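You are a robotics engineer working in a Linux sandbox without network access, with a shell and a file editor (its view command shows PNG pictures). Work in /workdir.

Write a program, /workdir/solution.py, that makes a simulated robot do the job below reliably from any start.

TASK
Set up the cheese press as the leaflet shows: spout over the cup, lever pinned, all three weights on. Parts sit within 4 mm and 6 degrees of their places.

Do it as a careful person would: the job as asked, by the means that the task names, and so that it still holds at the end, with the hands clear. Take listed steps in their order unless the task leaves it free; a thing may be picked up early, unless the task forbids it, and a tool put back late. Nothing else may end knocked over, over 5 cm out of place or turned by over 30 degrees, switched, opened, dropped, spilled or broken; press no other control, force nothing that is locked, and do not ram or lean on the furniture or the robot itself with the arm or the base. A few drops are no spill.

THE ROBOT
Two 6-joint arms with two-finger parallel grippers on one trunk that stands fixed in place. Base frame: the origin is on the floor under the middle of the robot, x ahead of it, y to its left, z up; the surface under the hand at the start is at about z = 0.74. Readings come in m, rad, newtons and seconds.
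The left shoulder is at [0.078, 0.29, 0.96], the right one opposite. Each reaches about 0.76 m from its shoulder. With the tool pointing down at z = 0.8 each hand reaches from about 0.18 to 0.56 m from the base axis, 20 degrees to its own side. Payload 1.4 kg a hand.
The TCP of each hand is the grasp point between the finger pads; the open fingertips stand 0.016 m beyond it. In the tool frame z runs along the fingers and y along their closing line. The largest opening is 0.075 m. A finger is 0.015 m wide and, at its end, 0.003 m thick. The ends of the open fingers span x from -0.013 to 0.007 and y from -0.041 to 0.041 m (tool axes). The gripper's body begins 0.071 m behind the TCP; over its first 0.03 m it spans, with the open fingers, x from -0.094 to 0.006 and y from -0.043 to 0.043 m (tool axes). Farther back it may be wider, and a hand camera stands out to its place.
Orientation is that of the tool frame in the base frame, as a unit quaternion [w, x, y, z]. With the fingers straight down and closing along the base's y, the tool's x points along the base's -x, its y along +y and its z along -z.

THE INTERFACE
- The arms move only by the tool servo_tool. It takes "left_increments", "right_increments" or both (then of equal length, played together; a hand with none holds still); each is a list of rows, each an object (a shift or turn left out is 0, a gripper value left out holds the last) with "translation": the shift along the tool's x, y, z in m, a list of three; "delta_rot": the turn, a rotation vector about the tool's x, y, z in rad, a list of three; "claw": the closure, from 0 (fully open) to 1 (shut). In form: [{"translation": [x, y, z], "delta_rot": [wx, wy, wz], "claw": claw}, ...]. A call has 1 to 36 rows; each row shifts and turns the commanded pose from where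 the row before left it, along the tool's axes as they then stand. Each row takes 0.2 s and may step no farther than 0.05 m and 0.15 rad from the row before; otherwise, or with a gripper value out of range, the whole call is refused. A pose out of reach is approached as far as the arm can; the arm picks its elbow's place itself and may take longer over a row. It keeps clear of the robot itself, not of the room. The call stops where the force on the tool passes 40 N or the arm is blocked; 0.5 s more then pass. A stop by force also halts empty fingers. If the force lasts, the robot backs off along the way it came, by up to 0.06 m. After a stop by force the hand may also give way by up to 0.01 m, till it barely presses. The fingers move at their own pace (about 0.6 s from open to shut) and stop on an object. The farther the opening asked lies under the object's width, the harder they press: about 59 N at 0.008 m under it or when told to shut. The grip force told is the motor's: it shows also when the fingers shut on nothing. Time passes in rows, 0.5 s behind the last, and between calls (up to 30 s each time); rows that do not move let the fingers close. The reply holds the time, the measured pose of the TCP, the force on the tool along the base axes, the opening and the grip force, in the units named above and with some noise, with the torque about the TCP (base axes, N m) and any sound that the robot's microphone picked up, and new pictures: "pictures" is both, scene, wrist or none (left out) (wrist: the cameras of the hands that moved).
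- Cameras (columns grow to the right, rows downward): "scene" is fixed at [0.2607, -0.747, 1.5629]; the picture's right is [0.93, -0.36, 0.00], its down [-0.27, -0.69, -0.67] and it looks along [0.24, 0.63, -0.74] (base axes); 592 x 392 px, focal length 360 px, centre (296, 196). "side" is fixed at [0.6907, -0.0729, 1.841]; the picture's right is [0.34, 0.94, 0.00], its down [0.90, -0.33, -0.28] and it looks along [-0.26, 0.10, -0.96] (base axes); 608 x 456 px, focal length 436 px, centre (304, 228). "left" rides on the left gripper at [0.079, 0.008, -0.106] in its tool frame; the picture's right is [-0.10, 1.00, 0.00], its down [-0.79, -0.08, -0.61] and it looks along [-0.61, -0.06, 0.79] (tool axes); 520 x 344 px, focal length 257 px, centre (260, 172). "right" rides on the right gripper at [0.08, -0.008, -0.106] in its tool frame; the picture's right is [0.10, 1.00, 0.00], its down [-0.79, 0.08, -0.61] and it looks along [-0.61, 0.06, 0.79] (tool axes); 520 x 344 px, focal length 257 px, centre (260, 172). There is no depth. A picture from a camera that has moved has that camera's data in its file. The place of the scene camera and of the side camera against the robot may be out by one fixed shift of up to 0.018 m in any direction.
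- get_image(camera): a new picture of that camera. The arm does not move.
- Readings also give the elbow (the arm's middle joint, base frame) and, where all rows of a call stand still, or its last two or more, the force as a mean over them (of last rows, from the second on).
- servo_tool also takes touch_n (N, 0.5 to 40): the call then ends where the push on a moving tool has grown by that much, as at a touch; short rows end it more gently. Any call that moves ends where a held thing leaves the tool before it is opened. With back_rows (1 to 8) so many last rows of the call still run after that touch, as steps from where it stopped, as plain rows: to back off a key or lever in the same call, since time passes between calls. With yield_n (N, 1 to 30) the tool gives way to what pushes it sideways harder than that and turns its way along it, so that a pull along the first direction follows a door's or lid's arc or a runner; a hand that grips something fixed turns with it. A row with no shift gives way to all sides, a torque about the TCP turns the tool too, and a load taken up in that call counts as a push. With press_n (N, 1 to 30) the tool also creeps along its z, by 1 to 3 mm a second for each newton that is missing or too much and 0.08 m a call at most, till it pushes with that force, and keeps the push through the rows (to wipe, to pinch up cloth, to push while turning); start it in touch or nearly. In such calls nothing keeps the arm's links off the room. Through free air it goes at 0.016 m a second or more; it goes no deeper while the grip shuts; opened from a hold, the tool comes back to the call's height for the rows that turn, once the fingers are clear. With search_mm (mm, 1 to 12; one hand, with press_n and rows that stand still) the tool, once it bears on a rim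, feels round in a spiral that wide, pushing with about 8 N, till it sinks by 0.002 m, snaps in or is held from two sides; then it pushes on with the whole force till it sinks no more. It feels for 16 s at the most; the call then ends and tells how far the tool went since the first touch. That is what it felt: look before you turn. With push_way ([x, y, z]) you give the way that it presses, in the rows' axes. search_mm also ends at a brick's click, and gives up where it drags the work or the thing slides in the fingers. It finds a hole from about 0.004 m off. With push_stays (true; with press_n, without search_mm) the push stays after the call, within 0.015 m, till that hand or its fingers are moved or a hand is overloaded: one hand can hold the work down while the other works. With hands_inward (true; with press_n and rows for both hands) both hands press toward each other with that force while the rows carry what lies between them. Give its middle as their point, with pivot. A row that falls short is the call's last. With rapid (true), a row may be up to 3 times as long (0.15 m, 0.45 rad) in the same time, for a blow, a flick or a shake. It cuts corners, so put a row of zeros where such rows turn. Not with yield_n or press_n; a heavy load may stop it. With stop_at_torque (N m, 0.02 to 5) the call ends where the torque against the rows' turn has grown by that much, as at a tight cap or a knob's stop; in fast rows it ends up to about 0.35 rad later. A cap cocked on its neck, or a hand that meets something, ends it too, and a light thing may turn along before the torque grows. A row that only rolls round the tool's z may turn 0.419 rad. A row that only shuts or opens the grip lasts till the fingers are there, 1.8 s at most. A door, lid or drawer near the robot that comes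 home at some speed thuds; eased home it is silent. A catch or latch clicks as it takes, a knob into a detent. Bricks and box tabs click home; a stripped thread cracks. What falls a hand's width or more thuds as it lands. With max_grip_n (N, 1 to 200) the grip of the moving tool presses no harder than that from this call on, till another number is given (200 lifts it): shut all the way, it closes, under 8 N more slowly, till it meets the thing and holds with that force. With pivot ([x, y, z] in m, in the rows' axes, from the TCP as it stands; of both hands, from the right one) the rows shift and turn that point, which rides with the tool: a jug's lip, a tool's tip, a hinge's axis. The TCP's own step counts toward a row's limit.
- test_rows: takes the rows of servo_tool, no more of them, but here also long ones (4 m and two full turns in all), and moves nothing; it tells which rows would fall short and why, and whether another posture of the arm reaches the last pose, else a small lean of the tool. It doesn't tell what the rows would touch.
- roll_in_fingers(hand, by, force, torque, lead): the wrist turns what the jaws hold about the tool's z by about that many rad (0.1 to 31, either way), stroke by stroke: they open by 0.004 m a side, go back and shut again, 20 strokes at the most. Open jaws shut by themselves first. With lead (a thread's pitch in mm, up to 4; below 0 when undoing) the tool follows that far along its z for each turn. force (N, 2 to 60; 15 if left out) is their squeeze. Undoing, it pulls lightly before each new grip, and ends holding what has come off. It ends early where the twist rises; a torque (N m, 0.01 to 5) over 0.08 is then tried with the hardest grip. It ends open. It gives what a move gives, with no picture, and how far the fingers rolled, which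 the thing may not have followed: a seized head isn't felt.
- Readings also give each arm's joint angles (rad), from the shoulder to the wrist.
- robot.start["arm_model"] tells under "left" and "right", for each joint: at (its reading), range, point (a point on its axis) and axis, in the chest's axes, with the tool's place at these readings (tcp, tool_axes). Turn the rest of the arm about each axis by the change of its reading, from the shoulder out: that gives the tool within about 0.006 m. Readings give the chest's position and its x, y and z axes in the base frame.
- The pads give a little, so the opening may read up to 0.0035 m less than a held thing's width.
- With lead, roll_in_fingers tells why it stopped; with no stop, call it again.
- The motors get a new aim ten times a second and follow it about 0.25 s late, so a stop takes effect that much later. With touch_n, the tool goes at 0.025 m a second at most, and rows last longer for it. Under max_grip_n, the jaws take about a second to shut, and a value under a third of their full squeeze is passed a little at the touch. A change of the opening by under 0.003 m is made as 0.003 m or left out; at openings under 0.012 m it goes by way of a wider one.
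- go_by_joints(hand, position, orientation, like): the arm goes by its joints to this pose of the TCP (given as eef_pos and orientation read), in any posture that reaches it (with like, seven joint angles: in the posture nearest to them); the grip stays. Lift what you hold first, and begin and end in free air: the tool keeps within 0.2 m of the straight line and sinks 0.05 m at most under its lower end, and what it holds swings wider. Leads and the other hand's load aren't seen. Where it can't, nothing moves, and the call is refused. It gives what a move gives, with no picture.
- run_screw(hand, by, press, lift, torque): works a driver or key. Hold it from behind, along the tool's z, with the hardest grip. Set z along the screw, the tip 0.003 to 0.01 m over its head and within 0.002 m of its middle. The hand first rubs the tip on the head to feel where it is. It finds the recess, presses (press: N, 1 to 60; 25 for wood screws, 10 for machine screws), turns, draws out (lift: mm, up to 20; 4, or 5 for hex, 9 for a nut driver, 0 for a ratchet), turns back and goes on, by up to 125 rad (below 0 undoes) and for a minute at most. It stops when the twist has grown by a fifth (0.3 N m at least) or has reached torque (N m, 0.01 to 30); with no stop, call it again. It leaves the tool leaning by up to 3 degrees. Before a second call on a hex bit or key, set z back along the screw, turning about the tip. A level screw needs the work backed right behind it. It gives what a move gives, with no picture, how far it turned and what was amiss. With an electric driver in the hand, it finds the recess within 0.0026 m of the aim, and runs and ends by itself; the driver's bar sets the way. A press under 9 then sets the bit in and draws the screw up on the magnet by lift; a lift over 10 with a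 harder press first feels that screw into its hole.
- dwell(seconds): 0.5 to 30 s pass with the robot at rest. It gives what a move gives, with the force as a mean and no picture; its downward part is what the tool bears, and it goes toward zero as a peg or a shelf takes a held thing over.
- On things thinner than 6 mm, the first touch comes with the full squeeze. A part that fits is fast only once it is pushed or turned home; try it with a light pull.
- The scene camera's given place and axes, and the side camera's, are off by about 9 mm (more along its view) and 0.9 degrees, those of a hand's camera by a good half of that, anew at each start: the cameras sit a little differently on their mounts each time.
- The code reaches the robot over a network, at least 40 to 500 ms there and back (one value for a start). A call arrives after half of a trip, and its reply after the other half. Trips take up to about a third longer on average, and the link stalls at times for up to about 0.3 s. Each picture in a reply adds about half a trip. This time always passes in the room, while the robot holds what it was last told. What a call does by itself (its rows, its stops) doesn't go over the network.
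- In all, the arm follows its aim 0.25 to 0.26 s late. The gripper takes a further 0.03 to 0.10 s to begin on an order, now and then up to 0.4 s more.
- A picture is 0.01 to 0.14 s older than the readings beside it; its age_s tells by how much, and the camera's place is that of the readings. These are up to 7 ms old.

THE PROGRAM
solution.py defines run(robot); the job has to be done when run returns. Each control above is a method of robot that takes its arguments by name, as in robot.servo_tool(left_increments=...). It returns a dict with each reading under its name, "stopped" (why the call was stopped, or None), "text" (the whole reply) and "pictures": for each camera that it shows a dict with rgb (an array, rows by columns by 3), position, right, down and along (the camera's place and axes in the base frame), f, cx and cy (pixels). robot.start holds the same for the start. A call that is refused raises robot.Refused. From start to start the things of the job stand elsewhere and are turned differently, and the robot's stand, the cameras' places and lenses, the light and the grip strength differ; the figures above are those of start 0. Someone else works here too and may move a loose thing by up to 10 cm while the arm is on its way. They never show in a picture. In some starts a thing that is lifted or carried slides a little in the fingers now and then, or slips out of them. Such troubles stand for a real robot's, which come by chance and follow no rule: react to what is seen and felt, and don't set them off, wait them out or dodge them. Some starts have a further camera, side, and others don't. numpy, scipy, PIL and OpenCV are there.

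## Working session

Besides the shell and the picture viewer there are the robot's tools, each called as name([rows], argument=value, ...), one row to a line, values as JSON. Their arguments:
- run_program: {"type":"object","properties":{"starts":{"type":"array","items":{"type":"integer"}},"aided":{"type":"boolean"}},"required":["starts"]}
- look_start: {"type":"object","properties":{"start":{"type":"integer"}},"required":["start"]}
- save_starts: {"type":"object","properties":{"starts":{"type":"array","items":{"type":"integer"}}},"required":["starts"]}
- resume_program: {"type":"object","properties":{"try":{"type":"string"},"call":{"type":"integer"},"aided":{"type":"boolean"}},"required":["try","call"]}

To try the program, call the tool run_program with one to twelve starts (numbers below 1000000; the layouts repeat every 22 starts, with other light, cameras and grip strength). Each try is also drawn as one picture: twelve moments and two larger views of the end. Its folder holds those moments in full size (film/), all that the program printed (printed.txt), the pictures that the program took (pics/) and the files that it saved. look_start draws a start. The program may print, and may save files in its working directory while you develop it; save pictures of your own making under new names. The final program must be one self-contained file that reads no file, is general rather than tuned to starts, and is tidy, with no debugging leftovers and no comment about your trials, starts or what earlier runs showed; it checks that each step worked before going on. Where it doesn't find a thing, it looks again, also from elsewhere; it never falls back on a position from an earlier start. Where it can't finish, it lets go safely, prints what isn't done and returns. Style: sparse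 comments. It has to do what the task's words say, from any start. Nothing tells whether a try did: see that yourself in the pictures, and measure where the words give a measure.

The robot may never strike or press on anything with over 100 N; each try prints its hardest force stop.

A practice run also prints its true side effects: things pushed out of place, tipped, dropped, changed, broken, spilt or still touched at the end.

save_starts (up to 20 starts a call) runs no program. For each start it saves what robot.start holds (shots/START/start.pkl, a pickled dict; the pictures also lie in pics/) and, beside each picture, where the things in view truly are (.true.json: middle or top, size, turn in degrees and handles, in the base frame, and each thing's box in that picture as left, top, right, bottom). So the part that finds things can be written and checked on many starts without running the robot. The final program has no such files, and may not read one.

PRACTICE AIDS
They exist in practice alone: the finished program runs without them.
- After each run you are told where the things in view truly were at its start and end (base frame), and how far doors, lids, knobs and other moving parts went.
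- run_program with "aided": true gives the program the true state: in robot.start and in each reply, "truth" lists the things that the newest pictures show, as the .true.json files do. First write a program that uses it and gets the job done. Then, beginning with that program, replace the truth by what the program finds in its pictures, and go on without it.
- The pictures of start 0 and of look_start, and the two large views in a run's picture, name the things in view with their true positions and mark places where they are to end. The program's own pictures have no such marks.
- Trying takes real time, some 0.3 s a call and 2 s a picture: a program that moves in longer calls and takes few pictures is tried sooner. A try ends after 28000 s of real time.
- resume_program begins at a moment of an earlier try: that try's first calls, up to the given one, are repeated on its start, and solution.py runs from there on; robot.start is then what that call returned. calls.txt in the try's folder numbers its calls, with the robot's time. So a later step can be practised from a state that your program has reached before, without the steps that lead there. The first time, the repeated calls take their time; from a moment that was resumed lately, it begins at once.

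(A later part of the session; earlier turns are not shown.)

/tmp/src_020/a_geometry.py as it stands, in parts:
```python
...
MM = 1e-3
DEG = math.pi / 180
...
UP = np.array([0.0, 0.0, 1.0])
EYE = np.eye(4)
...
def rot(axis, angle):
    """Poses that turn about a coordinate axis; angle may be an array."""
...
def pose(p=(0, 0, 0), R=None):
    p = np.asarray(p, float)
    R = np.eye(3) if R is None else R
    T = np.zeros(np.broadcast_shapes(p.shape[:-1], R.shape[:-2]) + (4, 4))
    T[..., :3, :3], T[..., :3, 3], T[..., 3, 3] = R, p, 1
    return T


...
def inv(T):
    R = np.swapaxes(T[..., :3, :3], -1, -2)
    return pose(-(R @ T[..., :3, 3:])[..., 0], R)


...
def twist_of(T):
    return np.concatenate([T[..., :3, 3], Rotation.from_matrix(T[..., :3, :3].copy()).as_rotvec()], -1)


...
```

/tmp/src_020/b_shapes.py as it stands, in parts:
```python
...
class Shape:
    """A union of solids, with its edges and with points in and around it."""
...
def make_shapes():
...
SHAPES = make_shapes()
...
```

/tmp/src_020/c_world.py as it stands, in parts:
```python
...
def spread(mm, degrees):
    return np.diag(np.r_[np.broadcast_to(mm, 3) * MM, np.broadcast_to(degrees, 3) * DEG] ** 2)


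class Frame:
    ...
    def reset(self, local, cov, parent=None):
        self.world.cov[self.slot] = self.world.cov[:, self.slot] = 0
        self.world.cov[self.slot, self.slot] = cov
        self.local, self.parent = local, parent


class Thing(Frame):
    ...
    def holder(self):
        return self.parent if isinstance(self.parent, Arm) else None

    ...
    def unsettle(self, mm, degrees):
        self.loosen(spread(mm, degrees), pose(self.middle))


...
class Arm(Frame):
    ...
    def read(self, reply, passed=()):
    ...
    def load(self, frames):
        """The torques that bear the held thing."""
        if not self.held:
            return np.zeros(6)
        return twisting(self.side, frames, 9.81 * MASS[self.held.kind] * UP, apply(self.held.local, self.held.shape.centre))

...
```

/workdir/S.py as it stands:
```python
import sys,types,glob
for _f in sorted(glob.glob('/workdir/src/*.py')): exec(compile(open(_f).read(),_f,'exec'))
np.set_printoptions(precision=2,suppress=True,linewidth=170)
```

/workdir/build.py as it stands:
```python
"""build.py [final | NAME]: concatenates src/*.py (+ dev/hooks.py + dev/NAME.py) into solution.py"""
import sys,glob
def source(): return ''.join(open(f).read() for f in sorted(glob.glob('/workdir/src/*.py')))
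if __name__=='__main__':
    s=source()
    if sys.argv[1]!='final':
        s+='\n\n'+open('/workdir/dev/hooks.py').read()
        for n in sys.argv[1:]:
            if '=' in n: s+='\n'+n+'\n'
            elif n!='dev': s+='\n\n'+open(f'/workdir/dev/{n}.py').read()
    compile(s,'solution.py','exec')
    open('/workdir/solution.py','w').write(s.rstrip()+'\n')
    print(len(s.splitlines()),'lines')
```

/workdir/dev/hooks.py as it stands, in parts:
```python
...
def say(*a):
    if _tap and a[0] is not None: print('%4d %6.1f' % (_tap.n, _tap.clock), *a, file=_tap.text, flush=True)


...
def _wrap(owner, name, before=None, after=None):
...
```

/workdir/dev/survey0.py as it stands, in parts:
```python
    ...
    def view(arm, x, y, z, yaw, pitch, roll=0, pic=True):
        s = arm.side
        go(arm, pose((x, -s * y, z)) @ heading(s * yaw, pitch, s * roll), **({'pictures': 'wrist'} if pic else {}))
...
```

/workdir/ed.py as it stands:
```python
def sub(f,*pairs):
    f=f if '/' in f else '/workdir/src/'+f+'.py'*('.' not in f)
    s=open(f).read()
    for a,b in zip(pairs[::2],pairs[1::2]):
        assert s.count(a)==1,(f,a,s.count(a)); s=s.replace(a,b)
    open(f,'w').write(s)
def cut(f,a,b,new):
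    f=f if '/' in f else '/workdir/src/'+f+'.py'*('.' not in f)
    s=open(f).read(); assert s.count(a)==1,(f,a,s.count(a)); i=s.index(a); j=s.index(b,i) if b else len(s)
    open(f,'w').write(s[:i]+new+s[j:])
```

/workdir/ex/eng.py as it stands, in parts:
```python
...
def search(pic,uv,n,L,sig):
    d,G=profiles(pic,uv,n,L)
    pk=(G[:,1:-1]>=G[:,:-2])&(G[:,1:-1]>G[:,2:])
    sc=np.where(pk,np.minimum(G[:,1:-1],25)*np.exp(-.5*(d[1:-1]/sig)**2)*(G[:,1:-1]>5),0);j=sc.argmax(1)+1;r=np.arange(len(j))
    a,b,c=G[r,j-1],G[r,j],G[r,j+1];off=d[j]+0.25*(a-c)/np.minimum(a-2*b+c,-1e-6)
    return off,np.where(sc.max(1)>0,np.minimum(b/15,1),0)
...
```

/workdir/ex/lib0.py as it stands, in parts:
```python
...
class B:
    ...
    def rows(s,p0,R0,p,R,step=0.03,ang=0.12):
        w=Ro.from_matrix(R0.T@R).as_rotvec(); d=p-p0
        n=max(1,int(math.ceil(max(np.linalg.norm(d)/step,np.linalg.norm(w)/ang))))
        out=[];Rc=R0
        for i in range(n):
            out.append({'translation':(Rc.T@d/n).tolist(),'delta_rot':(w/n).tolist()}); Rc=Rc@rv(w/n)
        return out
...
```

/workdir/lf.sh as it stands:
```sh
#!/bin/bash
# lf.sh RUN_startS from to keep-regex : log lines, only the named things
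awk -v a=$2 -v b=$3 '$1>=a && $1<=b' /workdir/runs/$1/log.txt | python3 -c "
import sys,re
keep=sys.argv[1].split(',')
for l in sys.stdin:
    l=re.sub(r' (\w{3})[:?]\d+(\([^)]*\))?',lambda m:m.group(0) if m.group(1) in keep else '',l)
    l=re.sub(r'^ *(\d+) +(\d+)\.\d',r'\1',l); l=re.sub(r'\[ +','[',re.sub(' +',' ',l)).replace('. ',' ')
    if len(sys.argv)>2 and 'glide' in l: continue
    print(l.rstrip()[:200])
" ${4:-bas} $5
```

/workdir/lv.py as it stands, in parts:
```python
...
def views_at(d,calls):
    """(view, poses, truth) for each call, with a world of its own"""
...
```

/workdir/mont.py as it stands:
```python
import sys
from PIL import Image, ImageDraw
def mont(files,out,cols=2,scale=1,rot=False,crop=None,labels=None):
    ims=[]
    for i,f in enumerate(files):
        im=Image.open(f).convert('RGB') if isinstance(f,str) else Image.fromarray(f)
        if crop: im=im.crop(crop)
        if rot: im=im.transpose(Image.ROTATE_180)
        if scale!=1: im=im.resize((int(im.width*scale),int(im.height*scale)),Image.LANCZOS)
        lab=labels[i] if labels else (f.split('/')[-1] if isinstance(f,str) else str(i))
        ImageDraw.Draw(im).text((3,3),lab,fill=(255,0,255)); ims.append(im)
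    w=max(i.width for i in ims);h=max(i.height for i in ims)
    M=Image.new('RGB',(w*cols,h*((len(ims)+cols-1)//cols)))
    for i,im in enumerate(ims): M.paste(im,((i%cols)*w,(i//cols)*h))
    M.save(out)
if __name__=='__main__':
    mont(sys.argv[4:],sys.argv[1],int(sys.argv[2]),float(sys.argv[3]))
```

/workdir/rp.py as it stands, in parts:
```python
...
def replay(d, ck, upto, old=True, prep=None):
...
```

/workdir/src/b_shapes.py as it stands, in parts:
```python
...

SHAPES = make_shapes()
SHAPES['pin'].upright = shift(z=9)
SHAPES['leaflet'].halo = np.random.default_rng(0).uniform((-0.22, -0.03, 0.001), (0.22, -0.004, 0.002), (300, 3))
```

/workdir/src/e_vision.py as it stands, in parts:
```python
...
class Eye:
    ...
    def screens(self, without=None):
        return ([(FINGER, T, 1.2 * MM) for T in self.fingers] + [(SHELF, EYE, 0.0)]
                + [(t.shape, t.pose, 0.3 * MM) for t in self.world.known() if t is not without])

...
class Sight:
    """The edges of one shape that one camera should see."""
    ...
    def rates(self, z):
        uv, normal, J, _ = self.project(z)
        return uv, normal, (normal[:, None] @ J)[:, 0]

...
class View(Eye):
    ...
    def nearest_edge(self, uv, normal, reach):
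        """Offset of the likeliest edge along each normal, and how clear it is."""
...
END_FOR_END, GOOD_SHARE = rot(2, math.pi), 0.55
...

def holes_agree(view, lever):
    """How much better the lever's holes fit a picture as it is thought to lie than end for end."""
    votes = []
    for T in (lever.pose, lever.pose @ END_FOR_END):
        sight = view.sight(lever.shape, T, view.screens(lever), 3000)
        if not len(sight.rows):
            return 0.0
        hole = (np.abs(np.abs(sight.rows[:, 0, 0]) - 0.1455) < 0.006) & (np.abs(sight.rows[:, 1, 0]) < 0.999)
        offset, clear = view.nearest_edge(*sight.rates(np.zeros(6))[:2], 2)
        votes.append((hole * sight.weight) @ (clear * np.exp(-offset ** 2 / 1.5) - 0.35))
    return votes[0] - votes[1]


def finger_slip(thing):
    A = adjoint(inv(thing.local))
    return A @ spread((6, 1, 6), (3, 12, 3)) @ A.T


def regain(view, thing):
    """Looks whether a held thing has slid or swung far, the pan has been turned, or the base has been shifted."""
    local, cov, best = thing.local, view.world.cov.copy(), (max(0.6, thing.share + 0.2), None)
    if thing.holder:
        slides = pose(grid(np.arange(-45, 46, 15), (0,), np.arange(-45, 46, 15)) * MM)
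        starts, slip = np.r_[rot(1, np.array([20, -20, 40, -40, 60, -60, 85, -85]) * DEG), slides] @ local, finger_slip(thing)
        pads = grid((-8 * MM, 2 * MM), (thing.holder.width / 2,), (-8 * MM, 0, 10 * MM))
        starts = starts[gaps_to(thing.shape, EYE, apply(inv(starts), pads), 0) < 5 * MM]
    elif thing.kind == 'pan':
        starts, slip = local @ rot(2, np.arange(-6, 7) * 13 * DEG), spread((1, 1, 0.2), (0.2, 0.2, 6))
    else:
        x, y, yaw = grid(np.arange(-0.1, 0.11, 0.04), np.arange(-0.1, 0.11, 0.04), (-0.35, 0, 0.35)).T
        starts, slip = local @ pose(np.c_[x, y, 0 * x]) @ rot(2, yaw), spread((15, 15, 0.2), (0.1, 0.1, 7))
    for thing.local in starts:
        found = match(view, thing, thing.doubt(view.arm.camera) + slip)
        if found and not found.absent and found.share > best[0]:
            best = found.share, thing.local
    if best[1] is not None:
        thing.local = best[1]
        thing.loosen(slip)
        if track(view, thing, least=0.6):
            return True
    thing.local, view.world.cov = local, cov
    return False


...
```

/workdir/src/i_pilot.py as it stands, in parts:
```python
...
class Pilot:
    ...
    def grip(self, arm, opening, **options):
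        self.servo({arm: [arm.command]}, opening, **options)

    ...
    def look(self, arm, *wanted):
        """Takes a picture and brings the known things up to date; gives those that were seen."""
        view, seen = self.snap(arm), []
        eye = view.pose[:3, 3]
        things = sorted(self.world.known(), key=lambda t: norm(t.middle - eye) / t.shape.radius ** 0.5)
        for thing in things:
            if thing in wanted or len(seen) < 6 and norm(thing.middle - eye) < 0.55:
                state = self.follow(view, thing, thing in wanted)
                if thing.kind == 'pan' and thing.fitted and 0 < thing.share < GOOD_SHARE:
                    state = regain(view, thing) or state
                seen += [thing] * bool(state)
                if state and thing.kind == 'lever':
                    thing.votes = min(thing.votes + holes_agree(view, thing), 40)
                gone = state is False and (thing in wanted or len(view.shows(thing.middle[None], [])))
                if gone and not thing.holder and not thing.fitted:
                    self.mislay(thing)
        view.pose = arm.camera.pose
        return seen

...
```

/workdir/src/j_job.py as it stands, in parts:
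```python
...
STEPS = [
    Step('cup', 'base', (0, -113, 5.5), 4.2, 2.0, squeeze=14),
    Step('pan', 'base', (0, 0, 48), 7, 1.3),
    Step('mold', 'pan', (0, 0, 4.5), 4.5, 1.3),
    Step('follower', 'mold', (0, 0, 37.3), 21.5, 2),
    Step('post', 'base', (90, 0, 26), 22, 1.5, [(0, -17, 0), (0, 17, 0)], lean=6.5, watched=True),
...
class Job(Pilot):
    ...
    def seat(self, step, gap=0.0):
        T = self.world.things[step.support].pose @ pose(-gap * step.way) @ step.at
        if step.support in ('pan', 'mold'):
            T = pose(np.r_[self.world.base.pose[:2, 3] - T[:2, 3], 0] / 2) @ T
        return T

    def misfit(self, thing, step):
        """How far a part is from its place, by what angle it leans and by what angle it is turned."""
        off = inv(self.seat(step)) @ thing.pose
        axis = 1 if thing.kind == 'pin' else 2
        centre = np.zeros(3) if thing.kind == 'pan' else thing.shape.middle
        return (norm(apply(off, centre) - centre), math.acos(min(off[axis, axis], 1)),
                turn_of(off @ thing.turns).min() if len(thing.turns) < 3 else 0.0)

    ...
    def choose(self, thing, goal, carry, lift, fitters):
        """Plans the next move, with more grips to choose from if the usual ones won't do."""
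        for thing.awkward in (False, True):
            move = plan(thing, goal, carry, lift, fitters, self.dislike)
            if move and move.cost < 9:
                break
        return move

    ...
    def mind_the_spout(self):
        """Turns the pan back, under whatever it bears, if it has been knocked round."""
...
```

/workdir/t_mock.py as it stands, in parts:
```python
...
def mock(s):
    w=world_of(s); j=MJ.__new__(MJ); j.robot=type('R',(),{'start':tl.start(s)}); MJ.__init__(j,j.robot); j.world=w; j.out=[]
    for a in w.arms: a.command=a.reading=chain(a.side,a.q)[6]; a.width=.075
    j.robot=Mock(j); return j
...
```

```bash
cd /workdir && export OMP_NUM_THREADS=1 OPENBLAS_NUM_THREADS=1 && cat > t_x.py <<'EOF'
from lv import *
import sys,time,re
SP=Shape(SHAPES['pan'].solids[1])
def votes(view,pan,turns):
    out=[];screens=view.screens()
    for T in pan.pose@rot(2,turns):
        scr=view.screens(pan)+[(SHAPES['pan'],T,-0.2*MM)]
        s=Sight(view,SP,T,scr,100)
        if not len(s.rows): out.append(0); continue
        offset,clear=view.nearest_edge(*s.rates(np.zeros(6))[:2],2)
        out.append(s.weight@(clear*np.exp(-offset**2/1.5)-0.45))
    return np.array(out)
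turns=np.arange(-60,60.1,1.0)*DEG
for d in sys.argv[1:]:
    L=open(f'runs/{d}/log.txt').read().splitlines()
    done=[int(l.split()[0]) for l in L if 'DONE pan' in l][0]
    calls=[int(l.split()[0]) for l in L if ' look ' in l and int(l.split()[0])>done and (m:=re.search(r'pan[:?](\d+)',l))]
    out=[]
    for v,w,tr in views_at(d,set(calls)):
        p=w.things['pan']; t0=time.process_time(); V=votes(v,p,turns)
        out.append('%d:%.0f/%.0f@%.0f'%(v.call,V[57:64].max(),V.max(),turns[V.argmax()]/DEG))
    print(d,' '.join(out),'%.1fs'%(time.process_time()-t0) if out else '',flush=True)
EOF
python t_x.py 020_start180 020_start178 020_start185
```

```text
020_start180 97:91/91@-1 99:48/48@-2 103:55/55@-1 105:0/0@-60 108:0/0@-60 118:4/4@0 122:0/0@-60 124:71/71@0 126:58/58@0 132:73/73@0 134:0/0@-60 136:0/1@9 144:6/6@-2 149:10/10@0 153:10/10@0 197:-24/29@-32 210:0/0@-60 211:-12/0@-19 220:0/0@-60 221:-14/0@-20 225:-28/4@-34 226:-14/0@-20 247:-12/0@-60 249:0/0@-60 254:-15/0@-60 261:0/0@-45 276:0/0@-45 281:0/0@-45 333:0/0@-60 335:0/0@-60 339:0/0@-60 376:-1/40@-33 395:-11/9@-31 400:0/0@-60 412:0/6@57 413:0/0@-60 415:-32/23@-32 417:-31/22@-32 423:0/4@56 424:-34/21@-31 429:0/5@56 430:-37/21@-32 444:0/0@-60 451:0/0@-60 544:-15/0@-60 546:-3/0@-60 550:-28/5@-26 597:-62/58@-34 600:-46/66@-34 603:0/2@34 0.2s
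020_start178 103:0/0@-3 105:0/0@-4 109:2/3@5 111:0/0@-60 114:0/0@15 121:0/0@-60 125:0/0@-60 127:0/0@-60 129:0/0@-60 134:0/6@45 136:0/0@-60 138:0/0@-60 149:0/6@27 153:0/0@-60 156:0/0@-60 158:0/0@-60 162:0/0@-60 167:0/0@-60 168:43/43@1 178:0/0@-60 179:50/50@1 183:15/15@-2 184:51/51@1 198:0/2@13 200:50/50@1 203:43/43@1 216:0/0@-30 233:103/103@0 238:69/69@-1 286:35/35@2 302:43/43@2 313:34/34@2 318:49/49@2 321:13/19@-5 323:0/5@-35 327:15/18@-6 329:10/10@1 332:0/3@34 333:29/29@1 337:0/0@55 338:13/13@1 347:0/0@-60 351:0/0@55 365:0/0@-60 372:0/0@-60 377:0/0@-60 395:0/0@-60 409:0/0@-60 494:13/13@0 497:0/0@-60 0.2s
020_start185 108:17/17@0 111:23/23@0 122:65/65@0 126:0/0@-60 140:31/31@2 145:1/1@1 152:0/0@1 154:0/0@-60 156:0/0@-60 164:7/7@-1 168:0/2@37 171:0/0@-60 173:0/0@23 177:0/0@25 179:56/56@1 183:49/49@0 184:0/0@-60 196:47/52@4 197:0/0@-60 201:51/51@-2 202:0/0@-60 231:46/46@0 234:49/49@0 251:49/49@1 256:50/50@1 296:5/5@0 302:0/0@-60 328:27/27@1 337:0/0@-60 344:0/0@-60 372:29/29@1 376:0/2@21 377:6/6@0 384:0/1@35 385:8/8@0 387:48/48@2 390:30/30@3 394:0/4@35 395:49/49@2 400:0/3@34 401:40/40@2 416:0/3@55 424:0/0@-60 429:0/0@-60 442:0/0@-60 572:50/50@0 575:34/34@1 0.3s
```

```bash
cd /workdir && export OMP_NUM_THREADS=1 OPENBLAS_NUM_THREADS=1 && cat > /tmp/e3.py <<'EOF'
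from ed import *
cut('e_vision', "def holes_agree(view, lever):", "def finger_slip", '''def edge_votes(sight):
    """For each edge sample, how much the picture speaks for it or against it."""
    if not len(sight.rows):
        return np.zeros(0)
    offset, clear = sight.eye.nearest_edge(*sight.rates(np.zeros(6))[:2], 2)
    return sight.weight * (clear * np.exp(-offset ** 2 / 1.5) - 0.4)


def holes_agree(view, lever):
    """How much better the lever's holes fit a picture as it is thought to lie than end for end."""
    votes = []
    for T in (lever.pose, lever.pose @ END_FOR_END):
        sight = view.sight(lever.shape, T, view.screens(lever), 3000)
        hole = (np.abs(np.abs(sight.rows[:, 0, 0]) - 0.1455) < 0.006) & (np.abs(sight.rows[:, 1, 0]) < 0.999)
        votes.append(edge_votes(sight) @ hole)
    return votes[0] - votes[1]


def follow_spout(view, pan):
    """Turns the pan to where a picture shows its spout, if that is not where it should be."""
    def votes(turn):
        T = pan.pose @ turn
        return edge_votes(Sight(view, SPOUT, T, view.screens(pan) + [(pan.shape, T, -0.2 * MM)], 100)).sum()

    if votes(EYE) < 3:
        turn = max(rot(2, np.arange(-90, 91, 1.5) * DEG), key=votes)
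        if votes(turn) > 22:
            pan.local = pan.local @ turn
            pan.unsettle(0, (0, 0, 2))


''')
sub('e_vision', '''has slid or swung far, the pan has been turned, or the base has been shifted."""''', '''has slid or swung far, or the base has been shifted with all it bears."""''',
'''    elif thing.kind == 'pan':
        starts, slip = local @ rot(2, np.arange(-6, 7) * 13 * DEG), spread((1, 1, 0.2), (0.2, 0.2, 6))
''', '')
sub('i_pilot', '''                if thing.kind == 'pan' and thing.fitted and 0 < thing.share < GOOD_SHARE:
                    state = regain(view, thing) or state
''', '''                if thing.kind == 'pan' and thing.fitted and thing.share:
                    follow_spout(view, thing)
''')
sub('b_shapes', "SHAPES = make_shapes()\n", "SHAPES = make_shapes()\nSPOUT = Shape(SHAPES['pan'].solids[1])\n")
EOF
python /tmp/e3.py; cat >> dev/hooks.py <<'EOF'
_wrap(Job, 'check_load', after=lambda r, j, a: '  CHECKED %.2f' % a.held.share if a.held.share < .6 or j.views[-1].arm is not a else None)
def _fs(view, pan, _f=follow_spout):
    T = pan.local; _f(view, pan)
    if pan.local is not T: say('  SPOUT turned %.0f' % (twist_of(inv(T) @ pan.local)[5] / DEG))
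follow_spout = _fs
EOF
cat > t_x.py <<'EOF'
from lv import *
import sys,time,re
for d in sys.argv[1:]:
    L=open(f'runs/{d}/log.txt').read().splitlines()
    done=[int(l.split()[0]) for l in L if 'DONE pan' in l][0]
    calls=[int(l.split()[0]) for l in L if ' look ' in l and int(l.split()[0])>done and (m:=re.search(r'pan[:?](\d+)',l))]
    out=[]; t0=time.process_time()
    for v,w,tr in views_at(d,set(calls)):
        p=w.things['pan']; T=p.local; follow_spout(v,p)
        if p.local is not T: out.append('%d:%.0f'%(v.call,twist_of(inv(T)@p.local)[5]/DEG))
    calls=[int(l.split()[0]) for l in L if ' look ' in l and re.search(r'lev:',l)]
    H=np.array([holes_agree(v,w.things['lever']) for v,w,tr in views_at(d,set(calls))])
    print(d,' '.join(out),'%.1fs'%(time.process_time()-t0),'lever votes min cum %.1f sum %.0f min %.1f'%(np.cumsum(H).min(),H.sum(),H.min()),flush=True)
EOF
python t_x.py 020_start180 020_start176 020_start177 020_start178 020_start179 > /tmp/a.txt & python t_x.py  020_start181 020_start182 020_start183 020_start184 020_start185; wait; cat /tmp/a.txt; python rp.py 020_start180 153 163 new | tail -12
```

```text
020_start181  6.5s lever votes min cum 13.5 sum 640 min -6.0
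020_start182  6.9s lever votes min cum 0.0 sum 778 min -1.5
020_start183  4.6s lever votes min cum 7.9 sum 636 min 0.0
020_start184  4.9s lever votes min cum -1.4 sum 689 min -5.8
020_start185  6.8s lever votes min cum 16.1 sum 777 min -1.1
020_start180 197:-32 376:-33 415:-31 417:-31 424:-31 430:-32 597:-34 600:-34 10.9s lever votes min cum 21.5 sum 728 min -0.3
020_start176  5.3s lever votes min cum -3.7 sum 568 min -17.8
020_start177  5.7s lever votes min cum 0.0 sum 647 min -0.0
020_start178 127:78 134:82 7.4s lever votes min cum 8.0 sum 652 min -0.6
020_start179  5.8s lever votes min cum 0.0 sum 792 min -1.4
 156  328.1     look r lea:98 pos:71 
 157  330.2       glide r off [-0.7  0.5  0.2  0.9  0.1  1.4] lead [1.4 0.  0.6] F [-0.7  0.2  0.6] 
 158  330.2     look r lea:98 pos:70 
 159  332.1       glide r off [-0.2  0.6  0.7  0.4  4.   1.6] lead [1.3 0.2 0. ] F [ 5.9  2.9 -1.5] 
 160  333.5     grip right 0.0 -> 21.5 mm 60 N 
 161  335.9       glide r off [-0.4  0.  -1.6 -0.7 -1.6  0.5] lead [ 1.6 -0.1  0.5] F [-0.8 -0.4 -2.2] 
 162  335.9     look r bas?0 lea:99 pos:43 
 162  335.9   REGAIN post True [1.9s]
 162  335.9   plan post: fit cost 0.0 right (0.680 0.031 0.914) pitch 75 
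 162  335.9   FIT post right
 163  341.0     travel right (0.528 -0.037 0.958) pitch 73 
replay ends before 164 get_image
```

```bash
cd /workdir && export OMP_NUM_THREADS=1 OPENBLAS_NUM_THREADS=1 && python - <<'EOF'
from ed import *
sub('e_vision', "    if votes(EYE) < 3:\n", "    if votes(EYE) < -8:\n", "if votes(turn) > 22:", "if votes(turn) > 18:", "if that is not where it should be", "if that is missing where it should be")
EOF
cat > t_x.py <<'EOF'
from rp import *
g,job=replay('020_start180',153,162,False)
globals().update({k:v for k,v in g.items() if not k.startswith('__')})
t=job.world.things['post']; print(inv(t.local)[:3,3]*1e3, t.holder.berth.grip[:3,3]*1e3, t.share)
EOF
python t_x.py; python build.py dev LIMIT=1400 UPTO=6; ls runs/020_start180/ck*; grep -n "STEP" runs/020_start180/log.txt
```

```text
replay ends before 163 servo_tool
[ -0.1  -1.6 173.9] [  0.1  -0.5 132.1] 0.852713834798826
2837 lines
runs/020_start180/ck_122_269.90.pkl
runs/020_start180/ck_153_314.80.pkl
runs/020_start180/ck_226_474.80.pkl
runs/020_start180/ck_281_577.50.pkl
runs/020_start180/ck_312_637.00.pkl
runs/020_start180/ck_364_729.50.pkl
runs/020_start180/ck_44_114.00.pkl
runs/020_start180/ck_457_886.80.pkl
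runs/020_start180/ck_508_994.90.pkl
runs/020_start180/ck_542_1059.00.pkl
runs/020_start180/ck_570_1104.10.pkl
runs/020_start180/ck_69_183.00.pkl
runs/020_start180/ck_95_228.30.pkl
52:  44  114.0 STEP cup
88:  69  183.0 STEP pan
125:  95  228.3 STEP mold
163: 122  269.9 STEP follower
206: 153  314.8 STEP post
310: 226  474.8 STEP bar
380: 281  577.5 STEP plunger
423: 312  637.0 STEP lever
490: 364  729.5 STEP pin
602: 457  886.8 STEP spindle
669: 508  994.9 STEP weight 1
713: 542 1059.0 STEP weight 2
752: 570 1104.1 STEP weight 3
787: 594 1142.8 STEP inspect
```

```bash
cd /workdir && export OMP_NUM_THREADS=1 OPENBLAS_NUM_THREADS=1 && cat > t_x.py <<'EOF'
from t_mock import *
for L in (0,2,4,9,11,17):
  for ang,upto in ((-33,13),(33,13),(12,5),(-60,5)):
    j=mock(L); w=j.world
    for st in STEPS[:upto]:
        t=w.things[st.name]; t.reset(st.at,spread(.1,.1),w.things[st.support]); t.fitted=True
    p=w.things['pan']; p.local=p.local@rot(2,ang*DEG); t0=time.process_time()
    m=j.choose(p,j.seat(STEPS[1]),0*UP,0*UP,w.arms)
    j.mind_the_spout()
    print(L,ang,upto,m and (m.kind,round(m.cost,1),m.arm.name,m.first.width,(m.first.grip[:3,3]*1e3).round()),'left %.1f'%(j.misfit(p,STEPS[1])[2]/DEG),p.fitted,j.out,'%.1f'%(time.process_time()-t0),flush=True)
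EOF
python t_x.py
```

```text
0 -33 13 ('fit', np.float64(19.8), 'left', np.float64(0.02), array([ -0., -88.,  11.])) left 0.1 True [] 3.3
0 33 13 ('fit', np.float64(18.6), 'right', np.float64(0.02), array([ -0., -88.,  11.])) left 0.1 True [] 3.5
0 12 5 ('fit', np.float64(20.4), 'left', np.float64(0.02), array([  0., -86.,  16.])) left 0.1 True [] 3.6
0 -60 5 None left 60.0 True [] 4.2
2 -33 13 ('fit', np.float64(18.5), 'left', np.float64(0.02), array([ -0., -88.,  11.])) left 0.1 True [] 3.1
2 33 13 ('fit', np.float64(18.5), 'right', np.float64(0.02), array([ -0., -88.,  11.])) left 0.1 True [] 3.3
2 12 5 ('fit', np.float64(18.5), 'right', np.float64(0.02), array([ -0., -88.,  11.])) left 0.1 True [] 3.4
2 -60 5 None left 60.0 True [] 3.8
4 -33 13 ('fit', np.float64(18.7), 'left', np.float64(0.02), array([ -0., -88.,  11.])) left 0.1 True [] 3.2
4 33 13 ('fit', np.float64(18.5), 'right', np.float64(0.02), array([ -0., -88.,  11.])) left 0.1 True [] 3.7
4 12 5 ('fit', np.float64(18.6), 'right', np.float64(0.02), array([ -0., -88.,  11.])) left 0.1 True [] 3.6
4 -60 5 None left 60.0 True [] 4.1
9 -33 13 ('fit', np.float64(19.4), 'left', np.float64(0.02), array([ -0., -88.,  11.])) left 0.1 True [] 3.2
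9 33 13 ('fit', np.float64(18.5), 'right', np.float64(0.02), array([ -0., -88.,  11.])) left 0.1 True [] 3.6
9 12 5 ('fit', np.float64(18.5), 'right', np.float64(0.02), array([ -0., -88.,  11.])) left 0.1 True [] 3.6
9 -60 5 None left 60.0 True [] 4.1
11 -33 13 ('fit', np.float64(18.6), 'left', np.float64(0.02), array([ -0., -88.,  11.])) left 0.1 True [] 3.0
11 33 13 ('fit', np.float64(18.5), 'right', np.float64(0.02), array([ -0., -88.,  11.])) left 0.1 True [] 3.4
11 12 5 ('fit', np.float64(18.5), 'right', np.float64(0.02), array([ -0., -88.,  11.])) left 0.1 True [] 3.4
11 -60 5 None left 60.0 True [] 4.1
17 -33 13 ('fit', np.float64(19.0), 'left', np.float64(0.02), array([ -0., -88.,  11.])) left 0.1 True [] 3.2
17 33 13 ('fit', np.float64(18.6), 'right', np.float64(0.02), array([ -0., -88.,  11.])) left 0.1 True [] 3.8
17 12 5 ('fit', np.float64(18.6), 'left', np.float64(0.02), array([ -0., -88.,  11.])) left 0.1 True [] 4.0
17 -60 5 None left 60.0 True [] 4.5
```

```bash
cd /workdir && python build.py dev LIMIT=1400
```

```text
2835 lines
```

resume_program(try="020_start180", call=570, aided=true)

```text
start 180: the program ran to its end; ended at 1221 s after 57 calls; force stops 0; side effects: none; picture: runs/021_start180/film.png
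truly, at the start (base frame, m): cheese press base middle [0.494, 0.06, 0.844], turned -90.0 degrees; whey cup middle [0.317, 0.127, 0.757], turned 168.0 degrees; drip pan middle [0.32, 0.298, 0.75], turned 2.0 degrees; curd mold middle [0.463, 0.286, 0.77], turned 108.0 degrees; follower middle [0.335, -0.007, 0.757], turned -105.0 degrees; guide post middle [0.682, 0.037, 0.831], turned -74.0 degrees; cross bar middle [0.434, -0.289, 0.749], turned 89.0 degrees; plunger middle [0.633, -0.421, 0.78], turned -51.0 degrees; press lever middle [0.52, -0.277, 0.75], turned -90.0 degrees; pivot pin middle [0.45, 0.448, 0.749], turned 54.0 degrees; weight spindle middle [0.681, -0.331, 0.754], turned -84.0 degrees; iron weight middle [0.327, -0.165, 0.748], turned -131.0 degrees; iron weight middle [0.343, -0.272, 0.748], turned 136.0 degrees; iron weight middle [0.329, -0.489, 0.748], turned 66.0 degrees
truly, at the end (base frame, m): cheese press base middle [0.493, 0.061, 0.844], turned -90.0 degrees; whey cup middle [0.412, 0.062, 0.763], turned 86.0 degrees; drip pan middle [0.504, 0.059, 0.798], turned -90.0 degrees; curd mold middle [0.524, 0.059, 0.822], turned 90.0 degrees; follower middle [0.523, 0.06, 0.847], turned -87.0 degrees; guide post middle [0.524, -0.03, 0.857], turned 90.0 degrees; cross bar middle [0.525, 0.061, 0.889], turned 90.0 degrees; plunger middle [0.525, 0.061, 0.903], turned -88.0 degrees; press lever middle [0.524, 0.004, 0.925], turned -90.0 degrees; pivot pin middle [0.516, 0.15, 0.928], turned -90.0 degrees; weight spindle middle [0.523, -0.142, 0.954], turned -104.0 degrees; iron weight middle [0.522, -0.142, 0.958], turned -114.0 degrees; iron weight middle [0.522, -0.142, 0.973], turned -136.0 degrees; iron weight middle [0.524,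 -0.142, 0.942], turned -165.0 degrees
The press is set up.
```

```bash
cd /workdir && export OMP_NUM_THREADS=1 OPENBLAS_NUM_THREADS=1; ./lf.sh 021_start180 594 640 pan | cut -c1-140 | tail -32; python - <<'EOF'
import json,glob
f=sorted(glob.glob('/workdir/shots/13/pics/*scene*.true.json'))[0]
for t in json.load(open(f))['things'] if isinstance(json.load(open(f)),dict) else json.load(open(f)): print(t['name'],t.get('centre'),t.get('turn_deg',t.get('turn')))
EOF
ls shots/13/pics; ./lf.sh 019_start145 43 110 plu,lev noglide | cut -c1-150 | head -50
```

```text
612 glide l off [-0.3 1.5 0.4 5.7 -2.8 0.1] lead [-5.7 1.6 -4.4] F [2.4 1.1 -3.6]
613 glide l off [-0.2 1.1 0 3.7 -1.6 0.3] lead [-5.3 0.9 -3.8] F [-1.4 2.6 1.7]
614 glide l off [-0.5 0.1 0.3 0.5 -0.2 0.7] lead [-5 0.8 -4.1] F [-0.3 1.4 0.3]
615 glide l off [-0.6 0.1 0.3 -0.8 1.7 3 ] lead [-4.7 0.7 -4.4] F [-0.8 1.2 1.3]
616 glide l off [-1.4 -0 0.2 -0.9 1.4 3.2] lead [-3.8 0.7 -4.7] F [-1.9 3.6 3.1]
617 glide l off [-1.1 0.1 0.5 0.4 3 2 ] lead [-3.1 0.7 -5 ] F [-5.1 3.7 2.9]
618 look l pan:66(0.5 -5.4 -0.3)
618 misfit pan 2.1 mm 0.2 2.3 deg
619 glide l off [-0.6 -1.6 0.5 1 0.1 -2.9] lead [-2.7 1.8 -5.5] F [-2.2 2.3 1.7]
620 glide l off [-0.3 -1.6 0.4 1 -0.9 -3.2] lead [-3 1.6 -5.6] F [-3.2 1.5 3.6]
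621 glide l off [-0.2 -1.9 0.3 -2.7 0.6 0 ] lead [-2.9 2.9 -5.9] F [-2.1 1 1.8]
622 look l pan:67(1.2 -5.5 -0.3)
623 glide l off [0.1 -0.5 -0.3 -3.6 -0.5 0.1] lead [-2.9 2.9 -5.9] F [-2.6 0.9 4.5]
624 grip left 52.0 -> 51.9 mm 0 N
625 glide l off [-0.5 0.9 -5.2 -9.6 12.7 2.8] lead [-3 2.6 -2.3] F [0.5 0 -1.1]
626 look l pan:67(0.8 -6.2 -0.2)
626 misfit pan 3.1 mm 1.0 1.1 deg
626 misfit cup 1.5 mm 0.5 0.0 deg
626 misfit pan 3.1 mm 1.0 1.1 deg
626 misfit mold 1.5 mm 0.1 0.0 deg
626 misfit follower 1.6 mm 0.5 0.0 deg
626 misfit post 1.2 mm 0.1 0.3 deg
626 misfit bar 0.2 mm 0.2 0.2 deg
626 misfit plunger 0.4 mm 0.4 0.9 deg
626 misfit lever 2.4 mm 1.9 2.1 deg
626 misfit pin 2.2 mm 2.3 0.0 deg
626 misfit spindle 1.3 mm 0.5 0.0 deg
626 misfit weight 1 1.2 mm 0.4 0.0 deg
626 misfit weight 2 1.0 mm 0.6 0.0 deg
626 misfit weight 3 0.9 mm 0.4 0.0 deg
627 travel left (0.296 0.415 1.020) pitch 7
627 END cpu 13 mem 543
cheese press base [0.605, -0.01, 0.844] None
whey cup [0.573, 0.202, 0.757] None
drip pan [0.492, 0.368, 0.75] None
curd mold [0.718, 0.38, 0.77] None
follower [0.413, -0.177, 0.757] None
guide post [0.686, -0.452, 0.831] None
cross bar [0.53, -0.306, 0.749] None
plunger [0.77, -0.028, 0.78] None
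press lever [0.585, -0.369, 0.75] None
pivot pin [0.422, -0.035, 0.749] None
weight spindle [0.756, -0.223, 0.78] None
iron weight [0.435, 0.114, 0.748] None
iron weight [0.396, -0.364, 0.748] None
iron weight [0.447, -0.5, 0.748] None
000_left.json
000_left.png
000_left.true.json
000_right.json
000_right.png
000_right.true.json
000_scene.json
000_scene.png
000_scene.true.json
000_side.json
000_side.png
000_side.true.json
43 travel left (0.294 0.438 1.032) pitch 11
43 find leaflet True [904.1 45.2 872.2] tilt 0 1.41/0.77
43 find bar True [530.4 -298.4 749 ] tilt 0 (0.4 7.6 0.0) 1.32/0.79
43 find mold True [718.7 383.1 769.4] tilt 0 (0.7 3.1 -0.6) 1.17/0.64
43 find pan True [491.4 372.8 749.6] tilt 0 (-0.6 4.8 -0.4) 1.32/0.71
43 find follower True [412.4 -169.6 756.6] tilt 0 (-0.6 7.4 -0.4) 1.11/0.69
43 find lever True [584.9 -360.7 750 ] tilt 0 (-0.1 8.3 0.0) 1.20/0.82
43 find rack True [680.9 -315.5 752.5] tilt 0 1.19/0.74
43 find post True [683.2 -442.5 831.1] tilt 0 (-2.8 9.5 0.1) 1.31/0.81
43 find cup True [571.3 206.9 756.9] tilt 0 (-1.7 4.9 -0.1) 1.13/0.56
43 find weight 1 True [396.9 -357.9 747.5] tilt 0 (0.9 6.1 -0.5) 1.28/0.87
43 find weight 2 True [448.7 -494.4 747.5] tilt 0 (1.7 5.6 -0.5) 1.20/0.87
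43 find weight 3 True [435.7 116.2 747.5] tilt 0 (0.7 2.2 -0.5) 1.02/0.68
43 find plunger True [769.8 -25.7 780 ] tilt 0 (-0.2 2.3 0.0) 0.99/0.66 0.97/0.57 0.94/0.59 [7.8s]
43 find spindle True [755 -219.5 780 ] tilt 0 (-1.0 3.5 -0.0) 1.42/0.76
43 find pin True [421.6 -28.7 749 ] tilt 0 (-0.4 6.3 0.0) 1.28/0.68
43 STEP plunger(aside)
43 plan None
43 plan None
43 plan lever: handover cost 8.6 right (0.578 -0.452 0.764) pitch 14
43 TAKE lever right
44 travel right (0.575 -0.454 0.816) pitch 14
45 look r lev:96(-0.5 7.1 0.0)
47 look r lev:95(-0.5 6.6 -0.0)
49 grip right 0.0 -> 13.3 mm 60 N
51 look r lev:89(-3.8 7.9 14.1)
51 plan lever: handover cost 5.5 right (0.576 -0.456 0.806) pitch 14
51 HAND_OVER lever right
52 travel right (0.471 -0.340 0.883) pitch 59
53 look r lev:76(-11.7 6.4 6.7)
53 TAKE lever left
54 travel left (0.452 -0.080 0.895) pitch 87
55 look l lev:78(-0.4 5.7 0.8)
55 TROUBLE lever: it has moved
55 STEP lever(aside)
55 plan lever: relay cost 2.8 right (0.470 -0.341 0.883) pitch 59
56 travel left (0.292 0.445 1.031) pitch 10
56 PUT_DOWN lever right
58 travel right (0.476 -0.190 0.804) pitch 2
59 look r lev:87(-0.3 6.5 2.4)
65 grip right 27.7 -> 27.7 mm 0 N
67 look r lev:97(-0.8 5.9 0.0)
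67 DONE lever
67 plan None
67 plan None
67 plan lever: handover cost 5.7 right (0.459 -0.282 0.761) pitch 15
67 TAKE lever right
68 travel right (0.458 -0.281 0.815) pitch 15
69 look r lev:98(-0.7 5.9 0.0)
71 look r lev:96(-0.7 5.9 0.0)
```

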